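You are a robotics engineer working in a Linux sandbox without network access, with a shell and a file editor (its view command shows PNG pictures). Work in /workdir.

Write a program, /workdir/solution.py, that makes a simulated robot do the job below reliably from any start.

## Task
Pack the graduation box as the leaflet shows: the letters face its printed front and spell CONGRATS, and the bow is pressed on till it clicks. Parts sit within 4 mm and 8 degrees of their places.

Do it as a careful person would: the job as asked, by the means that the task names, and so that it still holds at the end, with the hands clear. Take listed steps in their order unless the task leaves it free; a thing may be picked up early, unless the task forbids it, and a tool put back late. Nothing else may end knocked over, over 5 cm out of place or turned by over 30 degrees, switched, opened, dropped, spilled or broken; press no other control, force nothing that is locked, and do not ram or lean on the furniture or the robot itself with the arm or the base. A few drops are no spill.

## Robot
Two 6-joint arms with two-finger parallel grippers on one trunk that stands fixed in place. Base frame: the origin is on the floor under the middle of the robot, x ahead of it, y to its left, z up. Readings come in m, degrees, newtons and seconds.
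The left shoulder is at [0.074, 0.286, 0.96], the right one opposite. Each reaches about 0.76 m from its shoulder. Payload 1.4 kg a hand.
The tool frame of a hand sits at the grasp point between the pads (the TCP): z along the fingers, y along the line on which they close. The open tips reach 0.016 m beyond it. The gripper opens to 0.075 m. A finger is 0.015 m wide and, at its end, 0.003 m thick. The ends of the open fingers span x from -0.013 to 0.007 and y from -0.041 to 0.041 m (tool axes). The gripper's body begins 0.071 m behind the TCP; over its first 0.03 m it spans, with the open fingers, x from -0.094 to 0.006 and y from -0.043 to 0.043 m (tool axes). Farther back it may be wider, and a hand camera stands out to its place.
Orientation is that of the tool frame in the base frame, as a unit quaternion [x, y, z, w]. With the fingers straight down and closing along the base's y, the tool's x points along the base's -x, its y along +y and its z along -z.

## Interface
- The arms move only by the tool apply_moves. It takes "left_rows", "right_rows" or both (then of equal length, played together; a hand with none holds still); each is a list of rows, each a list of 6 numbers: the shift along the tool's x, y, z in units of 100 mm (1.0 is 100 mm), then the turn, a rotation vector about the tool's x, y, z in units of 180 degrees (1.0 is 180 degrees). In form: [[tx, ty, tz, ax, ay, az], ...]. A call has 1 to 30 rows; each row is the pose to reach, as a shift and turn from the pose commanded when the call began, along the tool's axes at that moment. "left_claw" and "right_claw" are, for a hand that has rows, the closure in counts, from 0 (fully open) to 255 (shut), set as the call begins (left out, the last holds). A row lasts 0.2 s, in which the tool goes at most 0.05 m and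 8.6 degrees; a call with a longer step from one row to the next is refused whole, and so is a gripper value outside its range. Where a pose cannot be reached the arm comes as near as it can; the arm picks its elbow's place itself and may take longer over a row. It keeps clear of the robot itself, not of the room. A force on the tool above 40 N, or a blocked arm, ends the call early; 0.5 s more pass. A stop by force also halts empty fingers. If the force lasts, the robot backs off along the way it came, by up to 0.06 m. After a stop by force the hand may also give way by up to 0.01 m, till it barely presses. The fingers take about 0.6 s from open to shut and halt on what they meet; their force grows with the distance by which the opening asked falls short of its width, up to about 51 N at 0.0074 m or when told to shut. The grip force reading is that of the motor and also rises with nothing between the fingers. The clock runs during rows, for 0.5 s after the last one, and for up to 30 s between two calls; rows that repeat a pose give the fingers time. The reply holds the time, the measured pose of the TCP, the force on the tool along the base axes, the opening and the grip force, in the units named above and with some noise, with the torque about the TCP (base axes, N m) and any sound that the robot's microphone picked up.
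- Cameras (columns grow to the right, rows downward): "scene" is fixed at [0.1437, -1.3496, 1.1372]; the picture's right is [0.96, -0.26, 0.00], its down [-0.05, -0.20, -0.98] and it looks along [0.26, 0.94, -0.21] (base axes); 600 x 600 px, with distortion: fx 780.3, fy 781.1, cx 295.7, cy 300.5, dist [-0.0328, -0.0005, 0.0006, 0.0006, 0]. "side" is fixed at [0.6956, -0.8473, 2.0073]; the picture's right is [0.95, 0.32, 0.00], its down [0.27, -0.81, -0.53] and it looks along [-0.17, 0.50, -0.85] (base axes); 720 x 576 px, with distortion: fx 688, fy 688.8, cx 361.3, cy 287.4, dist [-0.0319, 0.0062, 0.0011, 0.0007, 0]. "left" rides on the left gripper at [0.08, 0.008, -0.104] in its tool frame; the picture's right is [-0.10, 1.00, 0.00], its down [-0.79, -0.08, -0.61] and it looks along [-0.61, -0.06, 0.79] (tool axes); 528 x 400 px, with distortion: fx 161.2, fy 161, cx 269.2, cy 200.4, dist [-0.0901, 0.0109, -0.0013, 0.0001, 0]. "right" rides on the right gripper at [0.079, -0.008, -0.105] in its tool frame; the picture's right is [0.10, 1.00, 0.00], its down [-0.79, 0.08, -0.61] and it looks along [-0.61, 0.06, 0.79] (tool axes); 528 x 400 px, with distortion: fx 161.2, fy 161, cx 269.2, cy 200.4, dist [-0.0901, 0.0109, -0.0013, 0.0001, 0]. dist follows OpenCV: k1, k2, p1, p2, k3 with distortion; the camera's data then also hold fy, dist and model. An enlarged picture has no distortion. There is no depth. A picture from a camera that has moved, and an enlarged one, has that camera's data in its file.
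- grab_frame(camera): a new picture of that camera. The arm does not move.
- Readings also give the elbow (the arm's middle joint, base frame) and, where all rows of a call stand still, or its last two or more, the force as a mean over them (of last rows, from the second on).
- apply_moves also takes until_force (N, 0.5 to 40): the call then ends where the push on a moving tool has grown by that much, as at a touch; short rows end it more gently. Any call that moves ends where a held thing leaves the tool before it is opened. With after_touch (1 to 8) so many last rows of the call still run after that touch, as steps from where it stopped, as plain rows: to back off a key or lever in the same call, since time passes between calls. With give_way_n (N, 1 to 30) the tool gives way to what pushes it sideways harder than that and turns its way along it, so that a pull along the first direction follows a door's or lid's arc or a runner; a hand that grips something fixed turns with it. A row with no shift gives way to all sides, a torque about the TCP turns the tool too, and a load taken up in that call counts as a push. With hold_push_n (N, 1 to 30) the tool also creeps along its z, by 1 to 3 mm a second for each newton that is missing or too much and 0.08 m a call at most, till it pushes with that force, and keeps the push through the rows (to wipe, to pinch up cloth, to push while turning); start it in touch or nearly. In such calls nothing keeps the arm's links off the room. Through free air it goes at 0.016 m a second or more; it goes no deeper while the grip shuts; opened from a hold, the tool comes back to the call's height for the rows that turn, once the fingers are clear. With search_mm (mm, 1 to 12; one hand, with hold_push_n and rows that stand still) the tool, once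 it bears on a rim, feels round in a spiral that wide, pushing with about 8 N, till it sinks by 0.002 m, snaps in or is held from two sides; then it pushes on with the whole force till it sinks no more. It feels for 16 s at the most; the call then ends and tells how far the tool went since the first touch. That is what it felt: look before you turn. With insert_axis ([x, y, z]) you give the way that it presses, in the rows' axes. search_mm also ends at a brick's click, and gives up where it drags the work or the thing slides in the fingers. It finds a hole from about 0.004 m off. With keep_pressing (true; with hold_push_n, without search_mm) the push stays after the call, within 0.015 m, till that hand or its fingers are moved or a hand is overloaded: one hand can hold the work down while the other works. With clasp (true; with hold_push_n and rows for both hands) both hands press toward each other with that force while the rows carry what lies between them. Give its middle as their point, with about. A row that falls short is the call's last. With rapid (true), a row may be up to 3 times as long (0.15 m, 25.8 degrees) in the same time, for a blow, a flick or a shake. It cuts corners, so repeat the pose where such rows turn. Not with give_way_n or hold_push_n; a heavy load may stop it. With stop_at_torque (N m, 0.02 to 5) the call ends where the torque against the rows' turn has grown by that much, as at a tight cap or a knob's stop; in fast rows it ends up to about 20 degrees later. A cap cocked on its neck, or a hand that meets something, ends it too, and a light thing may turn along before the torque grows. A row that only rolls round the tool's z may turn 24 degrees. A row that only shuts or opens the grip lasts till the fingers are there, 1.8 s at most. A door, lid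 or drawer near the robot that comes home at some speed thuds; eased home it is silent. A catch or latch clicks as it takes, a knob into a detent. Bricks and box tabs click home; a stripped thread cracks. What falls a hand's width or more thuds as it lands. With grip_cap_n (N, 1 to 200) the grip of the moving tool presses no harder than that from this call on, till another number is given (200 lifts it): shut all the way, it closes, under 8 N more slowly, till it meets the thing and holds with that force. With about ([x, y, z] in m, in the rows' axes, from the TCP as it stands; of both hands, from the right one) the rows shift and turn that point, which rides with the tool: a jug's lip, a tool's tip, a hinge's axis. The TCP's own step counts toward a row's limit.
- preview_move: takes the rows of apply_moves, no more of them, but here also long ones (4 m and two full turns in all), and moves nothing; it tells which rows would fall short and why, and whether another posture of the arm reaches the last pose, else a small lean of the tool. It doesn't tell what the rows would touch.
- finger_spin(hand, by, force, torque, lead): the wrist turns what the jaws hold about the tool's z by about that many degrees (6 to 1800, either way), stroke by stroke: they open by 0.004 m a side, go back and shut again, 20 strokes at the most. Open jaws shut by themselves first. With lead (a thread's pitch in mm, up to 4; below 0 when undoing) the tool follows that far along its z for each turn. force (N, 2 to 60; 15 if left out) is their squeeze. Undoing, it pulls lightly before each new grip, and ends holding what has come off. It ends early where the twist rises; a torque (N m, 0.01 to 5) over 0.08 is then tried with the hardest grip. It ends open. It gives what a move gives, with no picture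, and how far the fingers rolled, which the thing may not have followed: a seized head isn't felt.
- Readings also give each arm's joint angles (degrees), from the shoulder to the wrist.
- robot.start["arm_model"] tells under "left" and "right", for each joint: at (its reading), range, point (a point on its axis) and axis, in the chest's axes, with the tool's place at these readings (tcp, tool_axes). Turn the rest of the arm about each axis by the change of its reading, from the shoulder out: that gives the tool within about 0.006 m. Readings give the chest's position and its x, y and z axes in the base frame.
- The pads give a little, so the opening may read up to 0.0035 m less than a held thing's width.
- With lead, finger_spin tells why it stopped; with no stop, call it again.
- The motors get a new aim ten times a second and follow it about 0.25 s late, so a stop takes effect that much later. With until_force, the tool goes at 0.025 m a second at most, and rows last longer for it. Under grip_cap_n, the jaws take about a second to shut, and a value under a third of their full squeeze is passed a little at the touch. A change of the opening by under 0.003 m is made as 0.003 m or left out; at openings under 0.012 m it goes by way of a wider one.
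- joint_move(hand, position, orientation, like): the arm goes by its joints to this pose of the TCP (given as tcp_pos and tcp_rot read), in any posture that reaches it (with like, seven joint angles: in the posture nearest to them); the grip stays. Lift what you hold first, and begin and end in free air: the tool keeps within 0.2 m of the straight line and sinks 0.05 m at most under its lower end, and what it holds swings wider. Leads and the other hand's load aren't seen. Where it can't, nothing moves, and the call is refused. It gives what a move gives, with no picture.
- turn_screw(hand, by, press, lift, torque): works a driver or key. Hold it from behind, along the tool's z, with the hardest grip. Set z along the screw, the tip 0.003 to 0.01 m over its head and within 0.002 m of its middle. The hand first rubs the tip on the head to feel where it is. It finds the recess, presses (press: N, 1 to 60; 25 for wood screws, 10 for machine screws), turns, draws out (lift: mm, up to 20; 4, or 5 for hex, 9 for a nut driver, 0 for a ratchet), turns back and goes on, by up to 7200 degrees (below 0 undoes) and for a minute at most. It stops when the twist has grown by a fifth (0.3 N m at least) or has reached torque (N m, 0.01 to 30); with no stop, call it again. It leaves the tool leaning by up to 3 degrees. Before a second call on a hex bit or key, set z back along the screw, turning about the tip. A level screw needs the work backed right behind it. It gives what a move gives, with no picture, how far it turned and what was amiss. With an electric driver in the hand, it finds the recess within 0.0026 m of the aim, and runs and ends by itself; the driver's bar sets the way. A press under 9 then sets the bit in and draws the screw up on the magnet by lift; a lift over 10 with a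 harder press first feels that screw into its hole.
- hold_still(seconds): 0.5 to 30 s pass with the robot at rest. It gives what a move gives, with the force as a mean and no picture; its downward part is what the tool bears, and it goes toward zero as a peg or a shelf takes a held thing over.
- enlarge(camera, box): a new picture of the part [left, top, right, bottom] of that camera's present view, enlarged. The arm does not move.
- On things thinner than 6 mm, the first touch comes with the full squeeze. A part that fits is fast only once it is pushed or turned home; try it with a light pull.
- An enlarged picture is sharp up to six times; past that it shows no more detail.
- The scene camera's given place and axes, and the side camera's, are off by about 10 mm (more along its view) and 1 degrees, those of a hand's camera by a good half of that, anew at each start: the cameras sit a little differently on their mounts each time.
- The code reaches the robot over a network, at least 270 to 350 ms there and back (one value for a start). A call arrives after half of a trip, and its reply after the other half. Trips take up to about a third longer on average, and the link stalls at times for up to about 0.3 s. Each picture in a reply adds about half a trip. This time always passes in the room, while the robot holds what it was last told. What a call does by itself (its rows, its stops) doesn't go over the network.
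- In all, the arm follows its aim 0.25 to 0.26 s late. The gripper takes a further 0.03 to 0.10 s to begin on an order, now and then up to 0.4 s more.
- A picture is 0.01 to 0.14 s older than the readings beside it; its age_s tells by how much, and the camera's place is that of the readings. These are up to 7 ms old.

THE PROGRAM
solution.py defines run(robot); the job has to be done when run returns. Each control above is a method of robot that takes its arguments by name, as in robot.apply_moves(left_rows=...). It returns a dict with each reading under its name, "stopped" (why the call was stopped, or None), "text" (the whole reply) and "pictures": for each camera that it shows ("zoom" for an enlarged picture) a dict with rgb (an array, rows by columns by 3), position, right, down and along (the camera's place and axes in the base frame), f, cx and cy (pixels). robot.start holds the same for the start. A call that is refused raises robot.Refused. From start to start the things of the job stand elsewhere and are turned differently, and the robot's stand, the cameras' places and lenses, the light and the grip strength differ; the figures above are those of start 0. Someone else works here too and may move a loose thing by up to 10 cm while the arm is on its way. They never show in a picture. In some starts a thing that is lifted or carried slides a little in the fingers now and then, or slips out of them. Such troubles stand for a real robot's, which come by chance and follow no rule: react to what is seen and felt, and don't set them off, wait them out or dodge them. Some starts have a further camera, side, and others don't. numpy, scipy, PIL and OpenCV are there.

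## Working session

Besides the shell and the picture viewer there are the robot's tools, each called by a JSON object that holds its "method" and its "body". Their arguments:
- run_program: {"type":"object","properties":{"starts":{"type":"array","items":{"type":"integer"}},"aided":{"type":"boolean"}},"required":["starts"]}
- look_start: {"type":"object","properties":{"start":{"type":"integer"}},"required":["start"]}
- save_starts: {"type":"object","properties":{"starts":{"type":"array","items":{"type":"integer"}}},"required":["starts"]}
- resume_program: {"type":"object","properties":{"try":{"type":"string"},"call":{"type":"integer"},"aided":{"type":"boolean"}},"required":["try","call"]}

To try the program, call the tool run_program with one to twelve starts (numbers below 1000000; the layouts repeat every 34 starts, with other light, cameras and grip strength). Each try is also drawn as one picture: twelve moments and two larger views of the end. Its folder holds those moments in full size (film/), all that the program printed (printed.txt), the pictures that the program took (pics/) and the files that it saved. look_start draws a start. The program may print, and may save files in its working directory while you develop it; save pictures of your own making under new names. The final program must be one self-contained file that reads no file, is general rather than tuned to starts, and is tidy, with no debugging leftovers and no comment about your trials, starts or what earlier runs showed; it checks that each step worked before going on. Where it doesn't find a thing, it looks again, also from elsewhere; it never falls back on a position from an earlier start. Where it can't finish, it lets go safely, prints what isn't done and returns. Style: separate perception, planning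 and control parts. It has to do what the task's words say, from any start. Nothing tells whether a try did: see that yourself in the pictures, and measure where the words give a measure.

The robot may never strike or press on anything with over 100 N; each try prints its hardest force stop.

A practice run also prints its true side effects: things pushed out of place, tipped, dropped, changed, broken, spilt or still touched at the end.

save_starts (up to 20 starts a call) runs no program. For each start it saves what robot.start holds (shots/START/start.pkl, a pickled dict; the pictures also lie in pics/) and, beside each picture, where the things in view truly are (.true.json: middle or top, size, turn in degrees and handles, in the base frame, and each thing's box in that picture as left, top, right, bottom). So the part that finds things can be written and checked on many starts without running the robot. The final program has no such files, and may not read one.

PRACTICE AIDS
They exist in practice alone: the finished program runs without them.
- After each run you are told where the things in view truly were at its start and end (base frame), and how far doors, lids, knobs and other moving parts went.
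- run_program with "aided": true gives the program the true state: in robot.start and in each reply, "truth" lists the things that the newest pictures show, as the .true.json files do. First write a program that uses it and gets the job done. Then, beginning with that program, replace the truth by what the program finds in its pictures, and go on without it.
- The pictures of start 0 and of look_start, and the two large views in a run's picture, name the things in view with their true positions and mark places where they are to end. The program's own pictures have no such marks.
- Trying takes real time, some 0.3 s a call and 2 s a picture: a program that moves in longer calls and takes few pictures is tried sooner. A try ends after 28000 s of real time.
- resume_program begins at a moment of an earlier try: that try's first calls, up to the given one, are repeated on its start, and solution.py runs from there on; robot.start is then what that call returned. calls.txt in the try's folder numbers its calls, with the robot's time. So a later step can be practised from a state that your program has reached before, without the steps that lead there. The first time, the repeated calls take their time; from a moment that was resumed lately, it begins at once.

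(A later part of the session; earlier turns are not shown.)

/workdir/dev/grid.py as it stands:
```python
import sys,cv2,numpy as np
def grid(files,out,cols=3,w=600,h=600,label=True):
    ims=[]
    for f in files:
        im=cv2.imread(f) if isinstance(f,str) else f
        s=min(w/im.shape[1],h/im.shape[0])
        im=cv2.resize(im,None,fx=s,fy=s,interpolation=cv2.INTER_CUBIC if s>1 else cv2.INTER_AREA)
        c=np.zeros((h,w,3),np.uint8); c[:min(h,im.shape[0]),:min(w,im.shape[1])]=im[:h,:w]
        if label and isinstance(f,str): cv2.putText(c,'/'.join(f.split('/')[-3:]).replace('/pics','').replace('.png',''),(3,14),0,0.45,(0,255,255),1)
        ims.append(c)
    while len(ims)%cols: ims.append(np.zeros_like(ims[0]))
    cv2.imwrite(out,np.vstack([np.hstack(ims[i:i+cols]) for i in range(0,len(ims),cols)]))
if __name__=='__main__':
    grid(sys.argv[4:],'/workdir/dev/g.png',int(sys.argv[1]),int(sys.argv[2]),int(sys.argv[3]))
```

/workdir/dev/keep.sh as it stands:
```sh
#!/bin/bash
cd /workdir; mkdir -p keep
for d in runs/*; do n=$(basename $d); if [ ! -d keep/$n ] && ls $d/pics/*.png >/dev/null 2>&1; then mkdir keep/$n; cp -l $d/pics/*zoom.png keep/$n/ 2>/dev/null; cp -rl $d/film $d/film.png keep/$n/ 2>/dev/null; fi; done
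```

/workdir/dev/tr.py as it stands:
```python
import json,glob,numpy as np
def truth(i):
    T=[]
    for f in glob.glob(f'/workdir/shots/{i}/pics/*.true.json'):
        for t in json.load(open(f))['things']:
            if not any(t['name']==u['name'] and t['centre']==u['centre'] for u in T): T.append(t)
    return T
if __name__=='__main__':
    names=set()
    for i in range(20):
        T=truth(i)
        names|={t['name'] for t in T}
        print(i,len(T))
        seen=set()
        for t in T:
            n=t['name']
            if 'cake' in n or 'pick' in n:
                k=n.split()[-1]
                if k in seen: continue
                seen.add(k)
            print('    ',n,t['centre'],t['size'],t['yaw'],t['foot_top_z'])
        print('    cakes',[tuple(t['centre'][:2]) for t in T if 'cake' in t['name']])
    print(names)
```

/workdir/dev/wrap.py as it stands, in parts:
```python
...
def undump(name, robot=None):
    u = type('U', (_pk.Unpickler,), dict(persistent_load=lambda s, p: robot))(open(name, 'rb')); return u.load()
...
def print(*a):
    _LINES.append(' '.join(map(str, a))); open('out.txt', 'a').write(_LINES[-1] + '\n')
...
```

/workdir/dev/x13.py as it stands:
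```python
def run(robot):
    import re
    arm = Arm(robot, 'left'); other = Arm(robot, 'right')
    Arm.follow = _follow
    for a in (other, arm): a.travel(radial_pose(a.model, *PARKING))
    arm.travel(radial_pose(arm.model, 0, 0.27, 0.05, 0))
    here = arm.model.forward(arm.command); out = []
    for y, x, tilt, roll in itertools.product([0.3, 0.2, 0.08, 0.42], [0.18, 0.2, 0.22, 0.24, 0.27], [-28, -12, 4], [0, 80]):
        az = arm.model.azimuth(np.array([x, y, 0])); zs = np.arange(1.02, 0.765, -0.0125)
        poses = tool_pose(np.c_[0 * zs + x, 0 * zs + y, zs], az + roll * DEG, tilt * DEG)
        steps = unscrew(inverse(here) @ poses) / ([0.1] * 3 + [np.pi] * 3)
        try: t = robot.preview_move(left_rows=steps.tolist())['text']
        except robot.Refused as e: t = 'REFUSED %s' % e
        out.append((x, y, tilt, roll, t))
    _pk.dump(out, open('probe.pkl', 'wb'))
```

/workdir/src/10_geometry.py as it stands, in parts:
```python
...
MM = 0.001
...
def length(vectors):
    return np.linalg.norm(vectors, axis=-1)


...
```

```bash
cd /workdir/runs && for d in 0[4-7]*; do [ -f $d/out.txt ] || continue; if grep -q "FORCED\|forced" $d/solution.py 2>/dev/null; then continue; fi; awk -v d=$d '/^==/{cur=$2" "$3} /left th/{s=s" | "cur" "$1} /^\[/{last=$1} END{print d, last, s}' $d/out.txt; done | awk '{ if (NF>2) print; else n++ } END {print n, "without"}'; cat ../dev/x12.py
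```

```text
041_start37 [484]  | lemon cake [425]
042_start3 [429]  |  [94] |  [102] |  [106] |  [111] |  [114] |  [118] |  [122] |  [126] |  [146] |  [147] |  [152] |  [153] |  [158] |  [159] |  [164] |  [165] |  [170] |  [171] |  [182] |  [183] |  [189] |  [195] |  [200] |  [201] |  [217] |  [221] |  [225] |  [228] |  [241] |  [244] |  [249] |  [253] |  [278] |  [389] |  [394] |  [397] |  [401] |  [405] |  [413] |  [421] |  [425]
043_start1 [551]  | insert right [123] | red velvet [299] | lemon cake [370] | lemon cake [405] | red velvet [431] | chocolate cake [488]
043_start15 [289]  | bow right [150]
043_start4 [856]  | chocolate cake [127] | lemon cake [168] | red velvet [199] | lemon cake [225] | lemon cake [252] | red velvet [286] | lemon cake [340] | chocolate cake [369] | bow right [812]
043_start5 [250]  | red velvet [94] | bow left [117]
043_start6 [363]  | lemon cake [94] | chocolate cake [262] | red velvet [337]
043_start7 [135]  | chocolate cake [93]
043_start8 [253]  | chocolate cake [93] | lemon cake [117]
043_start9 [619]  | bow left [95] | insert right [491]
044_start1 [524]  | bow right [123]
044_start15 [183]  | bow right [148]
044_start3 [587]  | chocolate cake [148] | lemon cake [237] | lemon cake [283] | lemon cake [313] | lemon cake [348] | lemon cake [389] | lemon cake [418] | lemon cake [448] | lemon cake [479] | lemon cake [508] | lemon cake [538] | lemon cake [568]
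044_start5 [524]  | red velvet [95] | bow left [120] | chocolate cake [218] | lemon cake [340] | red velvet [368] | lemon cake [395]
044_start6 [820]  | lemon cake [95] | red velvet [280] | lemon cake [322] | lemon cake [350] | red velvet [378] | chocolate cake [459] | bow right [783]
044_start7 [975]  | chocolate cake [94] | lemon cake [136] | bow right [164] | chocolate cake [234] | chocolate cake [294] | lemon cake [321] | red velvet [352] | lemon cake [380] | lemon cake [409] | lemon cake [414] | red velvet [542] | lemon cake [720] | pick T [974]
044_start8 [890]  | lemon cake [136] | bow right [165] | chocolate cake [267] | lemon cake [296] | red velvet [327] | red velvet [411] | lemon cake [446] | chocolate cake [581]
044_start9 [119]  | bow left [96]
045_start3 [633]  |  [202] |  [634]
046_start3 [393]  |  [96] |  [112] |  [120] |  [128] |  [136] |  [156] |  [164] |  [283] |  [284] |  [336] |  [344] |  [396] |  [404] |  [412] |  [420] |  [428]
047_start3 [1049]  |  [94] |  [100] |  [106] |  [109] |  [139] |  [157] |  [181] |  [184] |  [187] |  [205] |  [226] |  [229] |  [232] |  [235] |  [238] |  [241] |  [244] |  [247] |  [253] |  [256] |  [262] |  [265] |  [268] |  [274] |  [280] |  [286] |  [289] |  [292] |  [295] |  [301] |  [307] |  [313] |  [316] |  [322] |  [325] |  [328] |  [334] |  [337] |  [340] |  [343] |  [622] |  [625] |  [631] |  [637] |  [640] |  [646] |  [649] |  [652] |  [667] |  [670] |  [676] |  [679] |  [682] |  [685] |  [694] |  [697] |  [706] |  [709] |  [712] |  [721] |  [724] |  [739] |  [754] |  [757] |  [760] |  [763] |  [766] |  [769] |  [772] |  [778] |  [784] |  [790] |  [793] |  [796] |  [811] |  [814] |  [817] |  [832] |  [841] |  [862]
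048_start1 [348]  | insert right [112] | lemon cake [200] | red velvet [229] | lemon cake [260] | red velvet [325]
048_start10 [831]  | chocolate cake [99] | red velvet [275] | lemon cake [303] | lemon cake [336] | lemon cake [354] | red velvet [381] | lemon cake [420] | chocolate cake [453]
048_start11 [648]  | lemon cake [134] | chocolate cake [279] | lemon cake [363] | pick R [647]
048_start14 [747]  | chocolate cake [176] | lemon cake [230] | red velvet [263] | lemon cake [337] | red velvet [370] | lemon cake [398]
048_start2 [879]  | lemon cake [214] | red velvet [243] | lemon cake [291] | lemon cake [331] | red velvet [359] | lemon cake [387] | chocolate cake [415]
048_start3 [873]  | chocolate cake [148] | lemon cake [179] | red velvet [207] | lemon cake [247] | lemon cake [277] | lemon cake [337] | chocolate cake [382]
048_start5 [298]  | red velvet [103] | red velvet [275]
048_start8 [482]  | chocolate cake [94] | lemon cake [258] | lemon cake [346] | red velvet [381] | lemon cake [443]
049_start3 [1169]  |  [152] |  [157] |  [162] |  [212] |  [258] |  [266] |  [270] |  [274] |  [278] |  [286] |  [290] |  [294] |  [298] |  [302] |  [306] |  [322] |  [334] |  [342] |  [366] |  [396] |  [436] |  [456] |  [476] |  [506] |  [511] |  [536] |  [552] |  [557] |  [558] |  [562] |  [563] |  [568] |  [573] |  [578] |  [583] |  [588] |  [715] |  [880] |  [884] |  [892] |  [900] |  [904] |  [908] |  [912] |  [916] |  [920] |  [1014] |  [1019] |  [1094] |  [1114] |  [1146] |  [1177] |  [1183] |  [1273] |  [1294] |  [1312]
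051_start2 [1018]  |  [95] |  [97] |  [99] |  [101] |  [227] |  [229] |  [231] |  [233] |  [235] |  [359] |  [361] |  [363] |  [365] |  [367] |  [369] |  [379] |  [399] |  [401] |  [417] |  [443] |  [447] |  [461] |  [491] |  [493] |  [527] |  [529] |  [587] |  [591] |  [623] |  [625] |  [627] |  [629] |  [631] |  [633] |  [635] |  [637] |  [639] |  [641] |  [645] |  [647] |  [649] |  [651] |  [653] |  [655] |  [657] |  [659] |  [699] |  [755] |  [757] |  [759] |  [761] |  [887] |  [889] |  [1019] |  [1063] |  [1097] |  [1135]
051_start8 [1027]  |  [94] |  [236] |  [238] |  [240] |  [244] |  [246] |  [250] |  [368] |  [370] |  [372] |  [374] |  [376] |  [378] |  [380] |  [382] |  [500] |  [538] |  [558] |  [564] |  [566] |  [610] |  [632] |  [634] |  [638] |  [640] |  [642] |  [644] |  [646] |  [648] |  [764] |  [766] |  [770] |  [774] |  [776] |  [778] |  [780] |  [782] |  [784] |  [786] |  [788] |  [792] |  [898] |  [1028] |  [1032] |  [1034] |  [1036] |  [1038] |  [1040] |  [1042] |  [1046] |  [1144]
052_start8 [1081]  |  [95] |  [99] |  [110] |  [115] |  [138] |  [236] |  [243] |  [251] |  [256] |  [259] |  [264] |  [272] |  [377] |  [381] |  [541] |  [546] |  [572] |  [585] |  [593] |  [598] |  [624] |  [645] |  [800] |  [815] |  [828] |  [830] |  [836] |  [849] |  [859] |  [867] |  [869] |  [878] |  [882] |  [891] |  [948] |  [951] |  [956] |  [974] |  [982] |  [1006] |  [1055] |  [1060] |  [1084] |  [1089] |  [1095]
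055_start2 [908]  |  [97] |  [99] |  [101] |  [103] |  [105] |  [107] |  [109] |  [111] |  [113] |  [115] |  [117] |  [119] |  [121] |  [123] |  [125] |  [127] |  [131] |  [133] |  [135] |  [207] |  [209] |  [211] |  [213] |  [319] |  [321] |  [323] |  [325] |  [327] |  [329] |  [331] |  [333] |  [335] |  [337] |  [339] |  [341] |  [343] |  [345] |  [347] |  [349] |  [351] |  [353] |  [355] |  [357] |  [359] |  [361] |  [363] |  [365] |  [367] |  [369] |  [371] |  [373] |  [375] |  [377] |  [379] |  [381] |  [383] |  [385] |  [387] |  [389] |  [391] |  [393] |  [395] |  [397] |  [399] |  [401] |  [403] |  [405] |  [407] |  [409] |  [411] |  [413] |  [415] |  [417] |  [431] |  [433] |  [435] |  [437] |  [439] |  [441] |  [443] |  [445] |  [447] |  [449] |  [451] |  [453] |  [455] |  [457] |  [459] |  [461] |  [463] |  [465] |  [467] |  [469] |  [471] |  [473] |  [475] |  [477] |  [479] |  [481] |  [483] |  [485] |  [487] |  [489] |  [491] |  [493] |  [495] |  [497] |  [499] |  [501] |  [503] |  [505] |  [507] |  [509] |  [511] |  [513] |  [515] |  [517] |  [519] |  [521] |  [523] |  [525] |  [527] |  [529] |  [555] |  [557] |  [559] |  [561] |  [563] |  [565] |  [567] |  [571] |  [573] |  [575] |  [577] |  [579] |  [581] |  [583] |  [585] |  [587] |  [589] |  [591] |  [593] |  [595] |  [597] |  [599] |  [601] |  [603] |  [605] |  [607] |  [609] |  [611] |  [613] |  [615] |  [617] |  [619] |  [621] |  [623] |  [625] |  [627] |  [629] |  [631] |  [633] |  [635] |  [637] |  [639] |  [641] |  [643] |  [645] |  [647] |  [649] |  [651] |  [665] |  [667] |  [669] |  [671] |  [673] |  [675] |  [677] |  [679] |  [681] |  [683] |  [685] |  [687] |  [689] |  [691] |  [693] |  [695] |  [697] |  [699] |  [701] |  [703] |  [705] |  [707] |  [709] |  [711] |  [713] |  [715] |  [717] |  [719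] |  [721] |  [723] |  [725] |  [727] |  [729] |  [731] |  [733] |  [735] |  [737] |  [739] |  [741] |  [743] |  [745] |  [747] |  [749] |  [751] |  [753] |  [755] |  [757] |  [759] |  [761] |  [763] |  [777] |  [779] |  [781] |  [783] |  [785] |  [787] |  [789] |  [791] |  [793] |  [795] |  [797] |  [799] |  [801] |  [803] |  [805] |  [807] |  [809] |  [811] |  [813] |  [815] |  [817] |  [819] |  [821] |  [824] |  [826] |  [828] |  [831] |  [834] |  [837] |  [840] |  [842] |  [844] |  [846] |  [848] |  [850] |  [853] |  [856] |  [859] |  [862] |  [865] |  [868] |  [871] |  [874] |  [877] |  [880] |  [882] |  [885] |  [888] |  [891] |  [894] |  [909] |  [911] |  [913] |  [915] |  [917] |  [919] |  [921] |  [923] |  [925] |  [927] |  [929] |  [931] |  [933] |  [935] |  [937] |  [939] |  [941] |  [943] |  [945] |  [947] |  [949] |  [951] |  [953] |  [955] |  [957] |  [959] |  [961] |  [963] |  [965] |  [967] |  [969] |  [971] |  [973] |  [975] |  [977] |  [979] |  [981] |  [983] |  [985] |  [987] |  [989] |  [991] |  [993] |  [995] |  [997] |  [999] |  [1001] |  [1003] |  [1005] |  [1007]
055_start8 [893]  |  [94] |  [96] |  [98] |  [100] |  [102] |  [104] |  [106] |  [108] |  [110] |  [112] |  [114] |  [116] |  [118] |  [120] |  [122] |  [124] |  [126] |  [128] |  [130] |  [134] |  [136] |  [138] |  [140] |  [142] |  [144] |  [146] |  [148] |  [150] |  [152] |  [154] |  [156] |  [160] |  [162] |  [164] |  [166] |  [168] |  [170] |  [172] |  [174] |  [176] |  [178] |  [180] |  [182] |  [185] |  [188] |  [191] |  [194] |  [197] |  [212] |  [214] |  [216] |  [218] |  [220] |  [222] |  [224] |  [228] |  [230] |  [232] |  [234] |  [236] |  [238] |  [334] |  [446] |  [448] |  [452] |  [454] |  [456] |  [458] |  [460] |  [462] |  [464] |  [466] |  [468] |  [470] |  [472] |  [474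] |  [476] |  [478] |  [480] |  [482] |  [484] |  [486] |  [488] |  [490] |  [492] |  [496] |  [498] |  [500] |  [502] |  [504] |  [506] |  [508] |  [510] |  [512] |  [516] |  [518] |  [520] |  [522] |  [524] |  [526] |  [528] |  [530] |  [532] |  [534] |  [536] |  [538] |  [540] |  [542] |  [544] |  [558] |  [560] |  [562] |  [564] |  [566] |  [568] |  [570] |  [572] |  [574] |  [576] |  [578] |  [582] |  [584] |  [586] |  [588] |  [590] |  [592] |  [594] |  [596] |  [598] |  [600] |  [602] |  [604] |  [606] |  [608] |  [610] |  [612] |  [614] |  [616] |  [620] |  [622] |  [624] |  [626] |  [628] |  [630] |  [632] |  [634] |  [636] |  [638] |  [642] |  [644] |  [646] |  [648] |  [650] |  [652] |  [654] |  [656] |  [782] |  [784] |  [786] |  [788] |  [790] |  [792] |  [794] |  [796] |  [798] |  [800] |  [802] |  [804] |  [806] |  [808] |  [810] |  [814] |  [816] |  [818] |  [820] |  [822] |  [824] |  [826] |  [828] |  [830] |  [836] |  [838] |  [840] |  [844] |  [846] |  [894] |  [896] |  [898] |  [900] |  [902] |  [904] |  [906] |  [908] |  [910] |  [912] |  [914] |  [916] |  [918] |  [920] |  [922] |  [924] |  [926] |  [928] |  [930] |  [932] |  [934] |  [936] |  [938] |  [940] |  [942] |  [944] |  [946] |  [948] |  [950] |  [952] |  [954] |  [956] |  [958] |  [960] |  [962] |  [964] |  [966] |  [968] |  [970] |  [972] |  [974] |  [976] |  [978] |  [980] |  [982] |  [984] |  [986] |  [988] |  [990] |  [992]
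056_start10 [521]  |  [218] |  [220] |  [279] |  [281] |  [283] |  [285] |  [287] |  [289] |  [291] |  [293] |  [295] |  [297] |  [299] |  [301] |  [303] |  [305] |  [307] |  [309] |  [311] |  [313] |  [315] |  [317] |  [417] |  [427] |  [462] |  [464] |  [466] |  [468] |  [470] |  [523] |  [525] |  [527] |  [529] |  [531] |  [533] |  [535] |  [537] |  [539] |  [541] |  [543] |  [545] |  [547] |  [549] |  [551] |  [553] |  [557] |  [559] |  [562]
057_start10 [712]  |  [203] |  [265] |  [327] |  [414] |  [418] |  [453] |  [488] |  [521] |  [556] |  [558] |  [593] |  [628] |  [661] |  [663] |  [696] |  [698]
057_start8 [770]  |  [116] |  [575] |  [717]
058_start10 [970]  |  [296] |  [300] |  [304] |  [308] |  [316] |  [325] |  [393] |  [429] |  [434] |  [439] |  [443] |  [452] |  [469] |  [474] |  [494] |  [498] |  [503] |  [524] |  [529] |  [534] |  [547] |  [556] |  [572] |  [576] |  [580] |  [584] |  [588] |  [704] |  [708] |  [712] |  [716] |  [720] |  [724] |  [728] |  [836] |  [841] |  [845] |  [849] |  [854] |  [858] |  [862] |  [866] |  [871] |  [875] |  [880] |  [904] |  [981] |  [986] |  [990] |  [994] |  [995] |  [1004] |  [1016] |  [1021] |  [1025] |  [1030] |  [1035] |  [1040] |  [1052] |  [1056] |  [1064] |  [1081] |  [1085] |  [1089] |  [1093] |  [1097]
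058_start8 [960]  |  [296] |  [300] |  [305] |  [310] |  [435] |  [439] |  [444] |  [468] |  [473] |  [525] |  [546] |  [566] |  [570] |  [574] |  [578] |  [582] |  [586] |  [590] |  [698] |  [706] |  [710] |  [838] |  [962] |  [979] |  [995] |  [1000] |  [1004] |  [1012] |  [1016] |  [1020] |  [1024] |  [1029] |  [1053] |  [1077]
060_start2 [708]  |  [371] |  [376] |  [381] |  [386] |  [391] |  [396] |  [401] |  [406] |  [411] |  [416] |  [421] |  [426] |  [431] |  [436] |  [441] |  [446]
061_start2 [1030]  |  [572] |  [636]
061_start8 [1019]  |  [96] |  [634]
062_start12 [810]  | chocolate cake [139] | lemon cake [270] | lemon cake [351]
062_start13 [216]  | lemon cake [159]
062_start16 [862]  | chocolate cake [94] | lemon cake [123] | chocolate cake [229] | lemon cake [260]
063_start0 [559]  | lemon cake [123] | lemon cake [154] | lemon cake [187] | lemon cake [226] | lemon cake [254] | lemon cake [282] | lemon cake [288] | lemon cake [322]
063_start12 [538]  | chocolate cake [298] | chocolate cake [323]
063_start14 [577]  | lemon cake [225] | lemon cake [366]
063_start42 [631]  | lemon cake [259] | red velvet [292] | red velvet [323] | red velvet [410] | red velvet [435]
064_start14 [1087]  | red velvet [238] | red velvet [347] | lemon cake [378] | chocolate cake [421]
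064_start15 [929]  | chocolate cake [94] | chocolate cake [251] | lemon cake [282] | red velvet [313] | lemon cake [355] | red velvet [418] | lemon cake [449] | chocolate cake [480]
064_start2 [861]  | chocolate cake [189] | chocolate cake [411]
064_start9 [350]  | red velvet [258]
066_start19 [1418]  | red velvet [334] | red velvet [363] | lemon cake [394] | red velvet [456] | chocolate cake [581] | pick G [1019]
066_start9 [1947]  | chocolate cake [95] | lemon cake [385] | lemon cake [511] | lemon cake [543] | pick G [761]
068_start52 [404]  | lemon cake [157] | red velvet [202] | red velvet [300]
068_start53 [1193]  | chocolate cake [224] | red velvet [286]
071_start39 [826]  | red velvet [98]
071_start41 [1064]  | chocolate cake [98] | chocolate cake [272] | lemon cake [306] | red velvet [339] | chocolate cake [494] | bow right [1014]
071_start51 [1118]  | chocolate cake [473]
072_start37 [932]  | red velvet [98] | lemon cake [281] | red velvet [312] | red velvet [406]
072_start43 [1051]  | chocolate cake [219] | lemon cake [250] | red velvet [281] | red velvet [378]
072_start45 [943]  | lemon cake [179] | chocolate cake [333] | red velvet [395]
072_start47 [790]  | red velvet [215]
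072_start48 [936]  | lemon cake [284] | red velvet [321] | lemon cake [451]
072_start73 [1079]  | chocolate cake [209] | lemon cake [353] | lemon cake [396]
072_start76 [908]  | chocolate cake [250] | red velvet [415]
073_start120 [899]  | chocolate cake [125] | lemon cake [156] | lemon cake [221]
073_start34 [877]  | lemon cake [287] | red velvet [360]
073_start36 [913]  | lemon cake [98] | chocolate cake [191] | lemon cake [289] | lemon cake [320] | lemon cake [394] | chocolate cake [425] | lid left [838]
073_start38 [451]  | red velvet [232] | lemon cake [410]
073_start40 [1031]  | chocolate cake [467]
073_start44 [427]  | chocolate cake [111] | chocolate cake [213] | lemon cake [244] | red velvet [275] | lemon cake [306] | lemon cake [410]
073_start49 [993]  | red velvet [334] | lemon cake [385]
073_start50 [934]  | lemon cake [130] | chocolate cake [231] | chocolate cake [467]
073_start75 [485]  | chocolate cake [111]
073_start80 [812]  | chocolate cake [129] | lemon cake [182] | red velvet [213] | lemon cake [277]
073_start85 [913]  | lemon cake [98] | chocolate cake [469]
073_start87 [1074]  | insert right [171] | chocolate cake [216] | lemon cake [351] | red velvet [388]
11 without
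def run(robot):
    import traceback
    try:
        spy, job = resume(robot); sc = job.scene; rng = np.random.default_rng(int(sc.table * 1e6))
        if not hasattr(job, 'drops'):
            T = list(rng.choice(sc.cakes, 3, replace=False)) + list(rng.choice(sc.picks, 3, replace=False)) + [t for t in (sc.bow, sc.lid, sc.insert) if rng.random() < 0.6]
            job.drops = {t: ('rise' if rng.random() < 0.5 else 'go', rng.random()) for t in T}
        glide = Hand.glide
        def glide2(self, poses, stride=0.03, **o):
            kind, u = job.drops.get(self.load, (None, 0)); arm = self.arm
            if kind == 'rise' or kind == 'go' and apart(poses[0], poses[-1]) > 0.08:
                t = self.load; del job.drops[t]; t.trail += list(origin(poses @ self.hold))
                claw = [e[2][arm.side + '_claw'] for e in spy.log if arm.side + '_claw' in e[2]][-1]
                J = arm.paced(arm.model.joints(poses)[1:], stride); n = max(2, len(J) - 3) if kind == 'rise' else max(2, int(len(J) * (0.2 + 0.7 * u * u)))
                arm.follow(J[:n]); arm.follow(J[n - 1:n + 2], free=False, **arm.jaws(arm.gap + 0.012)); arm.anchor()
                arm.send([arm.command] * 3, **{arm.side + '_claw': claw}); tr = _truth(spy, t)
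                print('[%d] DROP' % spy.n, t.name, kind, tr and tr['tilt']); _b.print('drop', t.name[:6], tr and tr['tilt'], end='; ')
                return self.moved('the held thing left the tool')
            return glide(self, poses, stride, **o)
        Hand.glide = glide2
        job.pack(); job.stand_clear(); _b.print('DONE')
    except Trouble as e: _b.print('TROUBLE', e)
    except Exception as e: print(traceback.format_exc()); _b.print('CRASH', repr(e)[:100])
    finally: finish(_b._SPY)
```

```bash
cd /workdir && cat src/60_control.py; sed -n '1,200p' src/20_robot.py
```

```text
# ======================================================================================
# Control
# ======================================================================================

class Friction:
    """How far a joint's command has to run ahead of the joint, refined from every free move."""

    def __init__(self):
        self.learned = np.zeros((2, 6))
        self.count = np.zeros((2, 6))

    @staticmethod
    def lag(joints, direction):
        band = np.array([0.3, 0.45 + 0.12 * abs(gravity_load(joints)[0]), 1.1, 1.3, 1.05, 1.05]) * DEG
        return np.array([0, -0.3, -0.3, 0, 0, 0]) * DEG + direction * band

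    def lead(self, joints, direction):
        back, forth = self.learned
        return self.lag(joints, direction) + (forth + back) / 2 + direction * (forth - back) / 2

    def learn(self, direction, miss):
        for joint in np.flatnonzero(direction):
            index = (int(direction[joint] > 0), joint)
            self.count[index] += 1
            self.learned[index] += np.clip(miss[joint], -DEG, DEG) * max(1 / (self.count[index] + 1), 0.15)


class Arm:
    """Moves one arm along paths of joint angles and works its gripper."""

    EASING = np.array([0, 0.6, 0.7, 0.6, 0, 0])
    STIFFNESS = np.array([80, 80, 80, 10, 10, 10])

    def __init__(self, robot, side):
        self.robot, self.side = robot, side
        self.model = Kinematics(side, robot.start["chest position"])
        self.friction, self.sounds = Friction(), ""
        self.note(robot.start)
        self.command, self.weight = self.motors.copy(), 0.0
        self.lag, self.miss, self.trim = np.zeros((3, 6))

    def note(self, reply):
        self.reply = reply
        self.reading = shift(*reply[self.side + "_tcp_pos"])
        self.reading[:3, :3] = Rotation.from_quat(reply[self.side + "_tcp_rot"]).as_matrix()
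        self.motors = self.model.backward(self.reading)
        self.gap = reply[self.side + "_finger_gap"]
        self.sounds += str(reply.get("heard") or "")

    @property
    def clicked(self):
        """Whether a click was heard since the last grip."""
        return "snap" in self.sounds or "click" in self.sounds

    @property
    def joints(self):
        return self.motors + self.model.play(self.lag)

    @property
    def pose(self):
        return self.model.hand(self.joints)

    def strides(self, first, second, metres, angle):
        """How many steps of that size lie between two sets of joint angles."""
        poses = self.model.forward(np.linspace(first, second, 9))
        steps = unscrew(inverse(poses[:-1]) @ poses[1:])
        return 8 * max(length(steps[:, :3]).max() / metres, length(steps[:, 3:]).max() / angle)

    def send(self, commands, **options):
        """Plays joint commands as rows. Returns why the robot stopped early, if it did."""
        rows = [self.command]
        for command in np.clip(commands, JOINT_LOW - 2 * DEG, JOINT_HIGH + 2 * DEG):
            count = int(self.strides(rows[-1], command, 0.046, 8 * DEG)) + 1
            rows += list(np.linspace(rows[-1], command, count + 1)[1:])
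        for start in range(1, len(rows), 30):
            chunk = np.array(rows[start:start + 30])
            steps = unscrew(inverse(self.model.forward(self.command)) @ self.model.forward(chunk))
            options[self.side + "_rows"] = (steps / ([0.1] * 3 + [np.pi] * 3)).tolist()
            self.note(self.robot.apply_moves(**options))
            short = next((key for key in self.reply if "out of reach" in key), None)
            if self.reply["stopped"] or short:
                self.lag = self.friction.lag(self.motors, 0)
                self.command, self.weight = self.motors + self.lag, max(self.weight, 0.0)
                if short:
                    self.anchor()
                return self.reply["stopped"] or short
            self.command = chunk[-1]
        return None

    def anchor(self):
        """States the present command outright: rows are relative, and a stop of either arm resets the commands."""
        self.trim = np.zeros(6)
        pose = self.model.forward(self.command)
        try:
            self.note(self.robot.joint_move(hand=self.side, position=origin(pose).tolist(),
                                            orientation=Rotation.from_matrix(pose[:3, :3]).as_quat().tolist(),
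                                            like=np.insert(self.command / DEG, 2, 0).tolist()))
        except self.robot.Refused:
            pass

    def follow(self, path, free=True, **options):
        """Drives the joints through the path, each command leading its joint by the friction."""
        easing = self.EASING * (self.friction.lag(self.joints, 0) - self.lag)
        commands, previous = [], self.joints
        direction, run = np.zeros(6), np.zeros(6)
        for joints in path:
            step = joints - previous
            moving = np.abs(step) > 1e-5
            run = np.where(moving & (np.sign(step) != direction), 0, run) + np.abs(step)
            direction = np.where(moving, np.sign(step), direction)
            lag = np.where(direction, self.friction.lag(joints, direction), self.lag + easing)
            leading = joints - self.model.play(lag) + self.friction.lead(joints, direction) + self.trim
            if self.weight:
                leading -= self.weight * self.sag(joints)
            commands.append(np.where(direction, leading, self.command + easing))
            previous = joints
        self.lag = lag
        stopped = self.send(commands + commands[-1:], **options)
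        if free and not stopped:
            self.miss = path[-1] - self.joints
            self.friction.learn(direction * (run > 1.5 * DEG), self.miss)
        return stopped

    def aim_off(self):
        """Allows for the last free move's miss, till the arm travels on."""
        self.trim = np.clip(self.trim + 0.7 * self.miss, -2 * DEG, 2 * DEG)

    def paced(self, waypoints, stride):
        """Rows from here through the joint angles that start and end gently."""
        waypoints = np.r_[[self.joints], np.clip(bent(np.array(waypoints), JOINT_LOW[2]), JOINT_LOW - 2 * DEG, JOINT_HIGH + 2 * DEG)]
        ends = np.cumsum([0] + [self.strides(a, b, stride, 6 * DEG) for a, b in zip(waypoints, waypoints[1:])])
        share = np.linspace(0, 1, int(1.4 * ends[-1]) + 3)[1:]
        share -= 0.7 * np.sin(2 * np.pi * share) / (2 * np.pi)
        return np.array([np.interp(share * ends[-1], ends, angles) for angles in waypoints.T]).T

    def travel(self, pose, stride=0.035, **options):
        return self.follow(self.paced([self.model.joints(pose)], stride), **options)

    def glide(self, poses, stride, **options):
        """Follows the poses, of which the first is about the present one."""
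        joints = self.model.joints(poses)
        joints += (self.joints - joints[0]) * np.linspace(1, 0, len(joints))[:, None]
        return self.follow(self.paced(joints[1:], stride), **options)

    def rest(self):
        """Takes the lead off the joints, which would otherwise creep on."""
        self.follow([self.joints], free=False)

    def sag(self, joints):
        """How far each joint gives way to one newton of weight at the fingertips."""
        return -self.model.jacobian(joints, TIP)[2] / self.STIFFNESS

    def bear(self, weight, rows=1):
        """Sets the commands against a weight in the hand. A negative one makes it press straight down."""
        last = self.command - (weight - self.weight) * self.sag(self.joints)
        self.weight = weight
        return self.send(list(np.linspace(self.command, last, rows + 1)[1:]) + [last] * 2)

    def jaws(self, gap):
        return {self.side + "_claw": int(np.clip(round(255 * (1 - gap / FULL_GAP)), 0, 255))}

    def open_to(self, gap):
        self.send([self.command] * 2, **self.jaws(gap))

    def grip(self, force, gap=0.0):
        self.sounds = ""
        self.send([self.command] * 2, grip_cap_n=force, **self.jaws(gap))

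    def feels_load(self):
        """Whether the fingers press on something; a light touch shows only in the mean of several readings."""
        return np.mean([self.robot.hold_still(seconds=0.5)[self.side + "_gripper_force"] for _ in range(4)]) > 0.3


# ======================================================================================
# The robot's model
# ======================================================================================

JOINT_LOW = np.array([-140, -70, 24, -83, 8, -112]) * DEG
JOINT_HIGH = np.array([140, 112, 165, 85, 172, 112]) * DEG
UPPER_ARM, FOREARM, FOREARM_OFFSET, WRIST_LINK = 0.264, 0.245, 0.06, 0.074
SHOULDER_OUT = 0.02
FLANGE_TO_TCP = np.array([0.044, 0.0, 0.1663])
FULL_GAP, NEAREST, FARTHEST = 0.075, 0.23, 0.83
PAD, TIP = np.array([[-2.5, 0, 9.5], [6, 0, 16]]) * MM
CAMERA, CAMERA_RADIUS = np.array([0.09, 0, -0.12]), 0.016

# Sections of a finger in the tool frame (mm): z, x of its back, x of its front, inner y, outer y.
FINGER = np.array([[16, 6, -5, 0, 2.8], [14, 6, -7.3, 0, 3.2], [8, 6, -12.5, 0, 4.25], [0, 6, -19.5, 0.1, 5.7],
                   [-10, 6, -28.4, 0.8, 7.35], [-25, 6.4, -41.5, 1.7, 13.3], [-42, 6.4, -59.2, 2.9, 20.6]]) * MM


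def finger_solids(gap):
    """Both fingers as convex pieces."""
    solids = []
    for side in (1, -1):
        sections = [lattice([back, front], side * (gap / 2 + np.array([inner, outer])), [z])
                    for z, back, front, inner, outer in FINGER]
        solids += [np.r_[a, b] for a, b in zip(sections, sections[1:])]
    return solids


def hand_balls(gap):
    """The fingers without their very tips, the gripper's body and the camera, as centres and radii."""
    fingers = [lattice(np.linspace(back, front, 3), np.array([-1, 1]) * (gap / 2 + outer), [z])
               for z, back, front, _, outer in FINGER[2:]]
    centres = np.concatenate(fingers + [lattice([0.006, -0.044, -0.094], [-0.043, 0, 0.043], [-0.065, -0.1]),
                                        CAMERA + lattice([0], [-0.008, 0.008], [0])])
    return centres, np.r_[np.zeros(len(centres) - 2), CAMERA_RADIUS, CAMERA_RADIUS]


def tool_pose(point, azimuth, tilt):
    """The hand with level jaws and its fingers swung from straight down towards the azimuth."""
    point = np.asarray(point, float)
    return upright(point[..., 0], point[..., 1], point[..., 2], azimuth) @ turn(Y, np.pi - np.asarray(tilt))


def gravity_load(joints):
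    """Torque of the arm's own weight on the shoulder and the elbow."""
    forearm = joints[..., 1] + joints[..., 2]
    elbow = 1.48 * np.sin(forearm + joints[..., 3]) + 4.76 * np.sin(forearm) - 1.34 * np.cos(forearm)
    return np.stack([elbow + 8.0 * np.sin(joints[..., 1]), elbow], -1)


class Kinematics:
    """One arm: its nominal chain, which the readings follow, and the errors found by calibration."""

    MOST_DRIFT = 0.15
    PLAY_WIDTH = np.array([0.25, 3, 3, 1.5, 0.7, 0.7]) * DEG
    BACKLASH = np.array([0.18, 0.22, 0.06, 0.08, 0.18, 0.08]) * DEG

    def __init__(self, side, chest):
        self.sign = 1 if side == "right" else -1
        self.base = np.asarray(chest) + [0.06, -0.3 * self.sign, 0.0]
        self.offsets = np.zeros(6)
        self.flex = np.zeros(2)
        self.drift = np.zeros(6)
        self.backlash = self.BACKLASH
        self.stance = np.eye(4)
        self.mount = np.eye(4)
        self.camera_in_hand = np.eye(4)

    def forward(self, joints):
        q = np.moveaxis(np.asarray(joints), -1, 0)
        return (shift(*self.base) @ turn(Z, self.sign * q[0]) @ shift(SHOULDER_OUT) @ turn(Y, q[1])
                @ shift(z=UPPER_ARM) @ turn(Y, q[2]) @ shift(-FOREARM_OFFSET, 0, FOREARM) @ turn(Y, q[3])
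                @ shift(z=WRIST_LINK) @ turn(X, self.sign * (q[4] - np.pi / 2)) @ turn(Z, self.sign * q[5])
                @ shift(*FLANGE_TO_TCP))

    def backward(self, pose):
        wrist = carry(pose, -FLANGE_TO_TCP) - self.base
        azimuth = np.arctan2(wrist[..., 1], wrist[..., 0])
        local = turn(Z, -azimuth) @ pose
        pitch = np.arctan2(local[..., 0, 2], local[..., 2, 2]) % (2 * np.pi)
        swing = -np.arcsin(np.clip(local[..., 1, 2], -1, 1))
        roll = np.arctan2(local[..., 1, 0], local[..., 1, 1])
        out = length(wrist[..., :2]) - SHOULDER_OUT - WRIST_LINK * np.sin(pitch)
        up = wrist[..., 2] - WRIST_LINK * np.cos(pitch)
        lower = np.hypot(FOREARM_OFFSET, FOREARM)
        bend = np.arccos(np.clip((out ** 2 + up ** 2 - UPPER_ARM ** 2 - lower ** 2) / (2 * UPPER_ARM * lower), -1, 1))
        shoulder = np.arctan2(out, up) - np.arctan2(lower * np.sin(bend), UPPER_ARM + lower * np.cos(bend))
        elbow = bend + np.arctan2(FOREARM_OFFSET, FOREARM)
        return np.stack([self.sign * azimuth, shoulder, elbow, pitch - shoulder - elbow,
                         np.pi / 2 + self.sign * swing, self.sign * roll], -1)

    def play(self, lag):
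        """How far the links trail the motors, for the lag of the motors behind their commands."""
        return -self.backlash * np.tanh(lag / self.PLAY_WIDTH)

    def error(self, joints):
        """True minus read joint angles: offsets, sag, and a drift of the hand that the joints make up to a limit."""
        small, pose = 1e-4, self.forward(joints)
        pose[..., :3, :3] = Rotation.from_rotvec(small * self.drift[3:]).as_matrix() @ pose[..., :3, :3]
        pose[..., :3, 3] += small * self.drift[:3]
        drift = wrap(self.backward(pose) - joints) / small
        error = self.offsets + drift / np.maximum(1, np.abs(drift).max(-1, keepdims=True) / self.MOST_DRIFT)
        error[..., 1:3] += self.flex * gravity_load(joints)
        return error

    def camera(self, joints):
        return self.stance @ self.forward(joints + self.error(joints)) @ self.mount

    def hand(self, joints):
        """Where the fingers truly are at these joint angles."""
        return self.camera(joints) @ inverse(self.camera_in_hand)

    def joints(self, hand, rounds=8):
        """The joint angles that put the fingers there; outside the limits if it is out of reach."""
        true = self.backward(inverse(self.stance) @ hand @ (self.camera_in_hand @ inverse(self.mount)))
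        joints = true - self.offsets
        for _ in range(rounds):
            joints = true - self.error(np.clip(joints, JOINT_LOW, JOINT_HIGH))
        joints[..., 2] = np.where(true[..., 2] < JOINT_LOW[2] - 3 * DEG, true[..., 2], joints[..., 2])
        return joints

    def margin(self, hand):
        """Angle to the nearest joint limit; negative out of reach."""
        joints = self.joints(hand, 2)
        return np.minimum(joints - JOINT_LOW, JOINT_HIGH - joints).min(-1)

    def azimuth(self, point):
        return np.arctan2(point[..., 1] - self.base[1], point[..., 0] - self.base[0])

    def jacobian(self, joints, point):
        """Motion of a point of the hand, and turn of the hand, for each joint (base axes)."""
        step = 1e-4
        here, there = self.hand(joints), self.hand(joints + step * np.eye(6))
        return np.c_[carry(there, point) - carry(here, point), unscrew(there @ inverse(here))[:, 3:]].T / step
```

```bash
cd /workdir/dev && cat > t147.py <<'E'
from off import *
for d in sorted(glob.glob('/workdir/runs/0[4-7]*/log.pkl')):
    n=int(d.split('/')[-2][:3])
    if n<43: continue
    try: L=undump(d)['log']
    except Exception: continue
    o=open(d.replace('log.pkl','out.txt')).read() if os.path.exists(d.replace('log.pkl','out.txt')) else ''
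    if '\n==' not in o: continue
    g=None
    for i,(c,name,kw,e) in enumerate(L):
        if 'grip_cap_n' in kw: g=(c,e['clock'],kw['grip_cap_n'],e); continue
        if 'left the tool' in str(e.get('stopped')) and g and any(np.any(v) for k,v in kw.items() if 'rows' in k) and not any('claw' in k for k in kw):
            side='left' if 'left_rows' in kw else 'right'; dp=(np.array(e[side+'_tcp_pos'])-g[3][side+'_tcp_pos'])/MM
            print(d.split('/')[-2],c,'cap',g[2],'calls since grip',c-g[0],'t %.1f'%(e['clock']-g[1]),'moved xy %.0f z %.0f'%(length(dp[:2]),dp[2]))
E
python3 t147.py
```

```text
043_start1 123 cap 14 calls since grip 1 t 2.5 moved xy 0 z 42
043_start1 299 cap 4 calls since grip 4 t 8.8 moved xy 145 z 75
043_start1 370 cap 4 calls since grip 1 t 0.7 moved xy 0 z 0
043_start1 405 cap 4 calls since grip 1 t 0.7 moved xy 0 z 0
043_start1 431 cap 4 calls since grip 1 t 0.7 moved xy 0 z 0
043_start1 488 cap 4 calls since grip 1 t 0.7 moved xy 0 z 0
043_start15 150 cap 4 calls since grip 1 t 0.7 moved xy 0 z 0
043_start4 127 cap 4 calls since grip 4 t 8.7 moved xy 164 z 54
043_start4 168 cap 4 calls since grip 1 t 0.7 moved xy 0 z 0
043_start4 199 cap 4 calls since grip 1 t 0.6 moved xy 0 z 0
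043_start4 225 cap 4 calls since grip 1 t 1.2 moved xy 0 z 0
043_start4 286 cap 4 calls since grip 1 t 0.7 moved xy 0 z 0
043_start4 369 cap 4 calls since grip 1 t 0.7 moved xy 0 z 0
043_start4 812 cap 4 calls since grip 1 t 0.8 moved xy 0 z 0
043_start5 94 cap 4 calls since grip 1 t 0.8 moved xy 0 z 0
043_start5 117 cap 4 calls since grip 1 t 0.7 moved xy 0 z 0
043_start6 262 cap 4 calls since grip 1 t 0.7 moved xy 0 z 0
043_start9 95 cap 4 calls since grip 1 t 0.8 moved xy 0 z 0
043_start9 491 cap 14 calls since grip 1 t 3.0 moved xy 45 z 46
044_start1 123 cap 4 calls since grip 1 t 0.9 moved xy 0 z 0
044_start15 148 cap 4 calls since grip 1 t 0.7 moved xy 0 z 0
044_start3 283 cap 4 calls since grip 12 t 22.0 moved xy 442 z 5
044_start3 389 cap 4 calls since grip 1 t 0.8 moved xy 0 z 0
044_start3 479 cap 4 calls since grip 1 t 0.7 moved xy 0 z 0
044_start5 95 cap 4 calls since grip 1 t 0.7 moved xy 0 z 0
044_start5 120 cap 4 calls since grip 1 t 0.7 moved xy 0 z 0
044_start5 218 cap 4 calls since grip 1 t 0.7 moved xy 0 z 0
044_start5 340 cap 4 calls since grip 1 t 0.6 moved xy 0 z 0
044_start5 368 cap 4 calls since grip 1 t 0.8 moved xy 0 z 0
044_start6 783 cap 4 calls since grip 1 t 0.9 moved xy 0 z 0
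044_start7 136 cap 4 calls since grip 1 t 0.8 moved xy 0 z 0
044_start7 164 cap 4 calls since grip 1 t 0.8 moved xy 0 z 0
044_start7 294 cap 4 calls since grip 1 t 0.8 moved xy 0 z 0
044_start7 352 cap 4 calls since grip 1 t 0.8 moved xy 0 z 0
044_start7 380 cap 4 calls since grip 1 t 0.7 moved xy 0 z -0
044_start7 409 cap 4 calls since grip 2 t 4.0 moved xy 2 z 42
044_start7 414 cap 4 calls since grip 7 t 12.1 moved xy 130 z 71
044_start7 542 cap 4 calls since grip 1 t 0.8 moved xy 0 z 0
044_start7 720 cap 4 calls since grip 1 t 0.7 moved xy 0 z 0
044_start7 974 cap 12 calls since grip 2 t 4.9 moved xy 3 z 94
044_start8 165 cap 4 calls since grip 1 t 1.0 moved xy 0 z 0
044_start8 327 cap 4 calls since grip 1 t 0.7 moved xy 0 z 0
044_start8 411 cap 4 calls since grip 1 t 0.7 moved xy 0 z 0
044_start8 581 cap 4 calls since grip 1 t 0.7 moved xy 0 z -0
048_start1 112 cap 14 calls since grip 2 t 4.9 moved xy 1 z 108
048_start1 229 cap 1 calls since grip 1 t 0.9 moved xy 0 z 0
048_start1 260 cap 1 calls since grip 1 t 2.2 moved xy 0 z 0
048_start1 325 cap 1 calls since grip 8 t 12.4 moved xy 204 z 69
048_start10 99 cap 1 calls since grip 1 t 1.0 moved xy 0 z 0
048_start10 336 cap 1 calls since grip 5 t 9.2 moved xy 84 z 58
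048_start10 354 cap 1 calls since grip 1 t 0.7 moved xy 0 z -0
048_start10 420 cap 1 calls since grip 1 t 0.8 moved xy 0 z 0
048_start10 453 cap 1 calls since grip 1 t 0.7 moved xy 0 z 0
048_start11 134 cap 1 calls since grip 2 t 2.6 moved xy 0 z 0
048_start11 647 cap 12 calls since grip 1 t 2.5 moved xy 3 z 42
048_start14 176 cap 1 calls since grip 28 t 44.7 moved xy 134 z -8
048_start14 263 cap 1 calls since grip 2 t 2.6 moved xy 1 z 2
048_start2 243 cap 1 calls since grip 1 t 2.2 moved xy 0 z 0
048_start2 331 cap 1 calls since grip 12 t 20.8 moved xy 420 z 5
048_start3 277 cap 1 calls since grip 1 t 0.8 moved xy 0 z 0
048_start5 103 cap 1 calls since grip 9 t 16.7 moved xy 260 z -1
048_start5 275 cap 1 calls since grip 5 t 10.3 moved xy 224 z 75
048_start8 381 cap 1 calls since grip 2 t 4.6 moved xy 3 z 43
048_start8 443 cap 1 calls since grip 17 t 34.2 moved xy 370 z 7
066_start19 1019 cap 12 calls since grip 2 t 4.8 moved xy 3 z 79
066_start9 761 cap 12 calls since grip 3 t 6.4 moved xy 23 z 42
071_start41 1014 cap 4 calls since grip 1 t 2.5 moved xy 4 z 43
073_start36 838 cap 20 calls since grip 2 t 5.6 moved xy 3 z 127
073_start87 171 cap 14 calls since grip 1 t 2.5 moved xy 3 z 45
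```

```bash
cd /workdir/dev && sed -n '/^class Rack/,/^class Pick/p' ../src/25_shapes.py; sed -n '/    def small_guesses/,$p' ../src/45_survey.py | head -30; grep -n "def has_fallen" -A4 ../src/*.py
```

```text
class Rack(Shape):
    plan_colour, plan_height, least_score = "vivid", 43, 0.45
    COLUMNS = [(0, 0, 102, 43, 0, 20)]
    HOLES, FLOOR = lattice([-76.5, -25.5, 25.5, 76.5], [-27.5, 27.5]), 5

    def build(self):
        return [block(102, 43, 0, 20)]

    def pattern(self, x, y):
        along, across = np.abs(np.abs(np.abs(x) - 51) - 25.5), np.abs(np.abs(y) - 27.5)
        return (along < 9) & (across < 4.5), (along > 20) & (along < 32) & (across < 8) | (np.abs(y) < 5) & (np.abs(x) < 90)


class BareRack(Rack):
    """The rack as it is known when picks are missing from it."""

    colour = plan_colour = "not table"
    plan_height = 12

    def pattern(self, x, y):
        edge = np.maximum(np.abs(x) - 102, np.abs(y) - 43)
        return (edge > -14) & (edge < -2), (edge > 14) & (edge < 26)


class Pick(Shape):
    def small_guesses(self, thing, views):
        """Where and how a lost small thing may lie."""
        radius, height = np.array(thing.shape.patch) * thing.shape.unit
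        points = patches(views, thing.shape.tint, radius, self.table, lambda points: self.may_rest(thing, points))
        fits = sorted((self.recognise(thing, views, point) for point in points), key=lambda fit: -fit.evidence)
        note("seen", thing, views, fits)
        return [self.at_rest(thing, fit.pose) for fit in fits if fit.support > thing.shape.finding_support and fit.points > 40
                and self.may_rest(thing, carry(fit.pose, [0, 0, height]) + [0, 0, 5 * MM])]

    def rack_holes(self):
        return self.rack.pose @ shift(*Rack.HOLES.T * self.rack.shape.unit, Rack.FLOOR * self.rack.shape.unit)

    def find_leaflet(self, views):
        def score(poses):
            return shape.pictures(views, poses) * clear_of(self.things, -0.02)(carry(poses, shape.footprint)).all(-1)

        shape, behind = Leaflet(self.scale), upright(*origin(self.box.pose) + [0.25, 0, 0], -np.pi / 2)
        pose = climb(score, behind, 0.18, 0.015, 18 * DEG, 6 * DEG)
        if score(pose) < shape.least_score:
            raise Trouble("the leaflet was not found")
        return self.add("leaflet", shape, pose)

    def round_things(self, views, allowed, count):
        cake, bow, found = Cake(self.scale), Bow(self.scale), []
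        for score, pose in candidates(views, cake, self.table, count, allowed):
            best = best_views(views, carry(pose, [0, 0, 0.03]), 0.022, 1)
            if best and score > cake.least_score:
                settled = cake.settle(best, pose)
                icing = cake.icing(best, settled)
                pixels = colours_at(best, carry(settled, cake.spokes(np.pi / 8)))
../src/10_geometry.py:97:def has_fallen(pose):
../src/10_geometry.py-98-    return lean(pose) > 40 * DEG
../src/10_geometry.py-99-
../src/10_geometry.py-100-
../src/10_geometry.py-101-def alike(pose, other):
```

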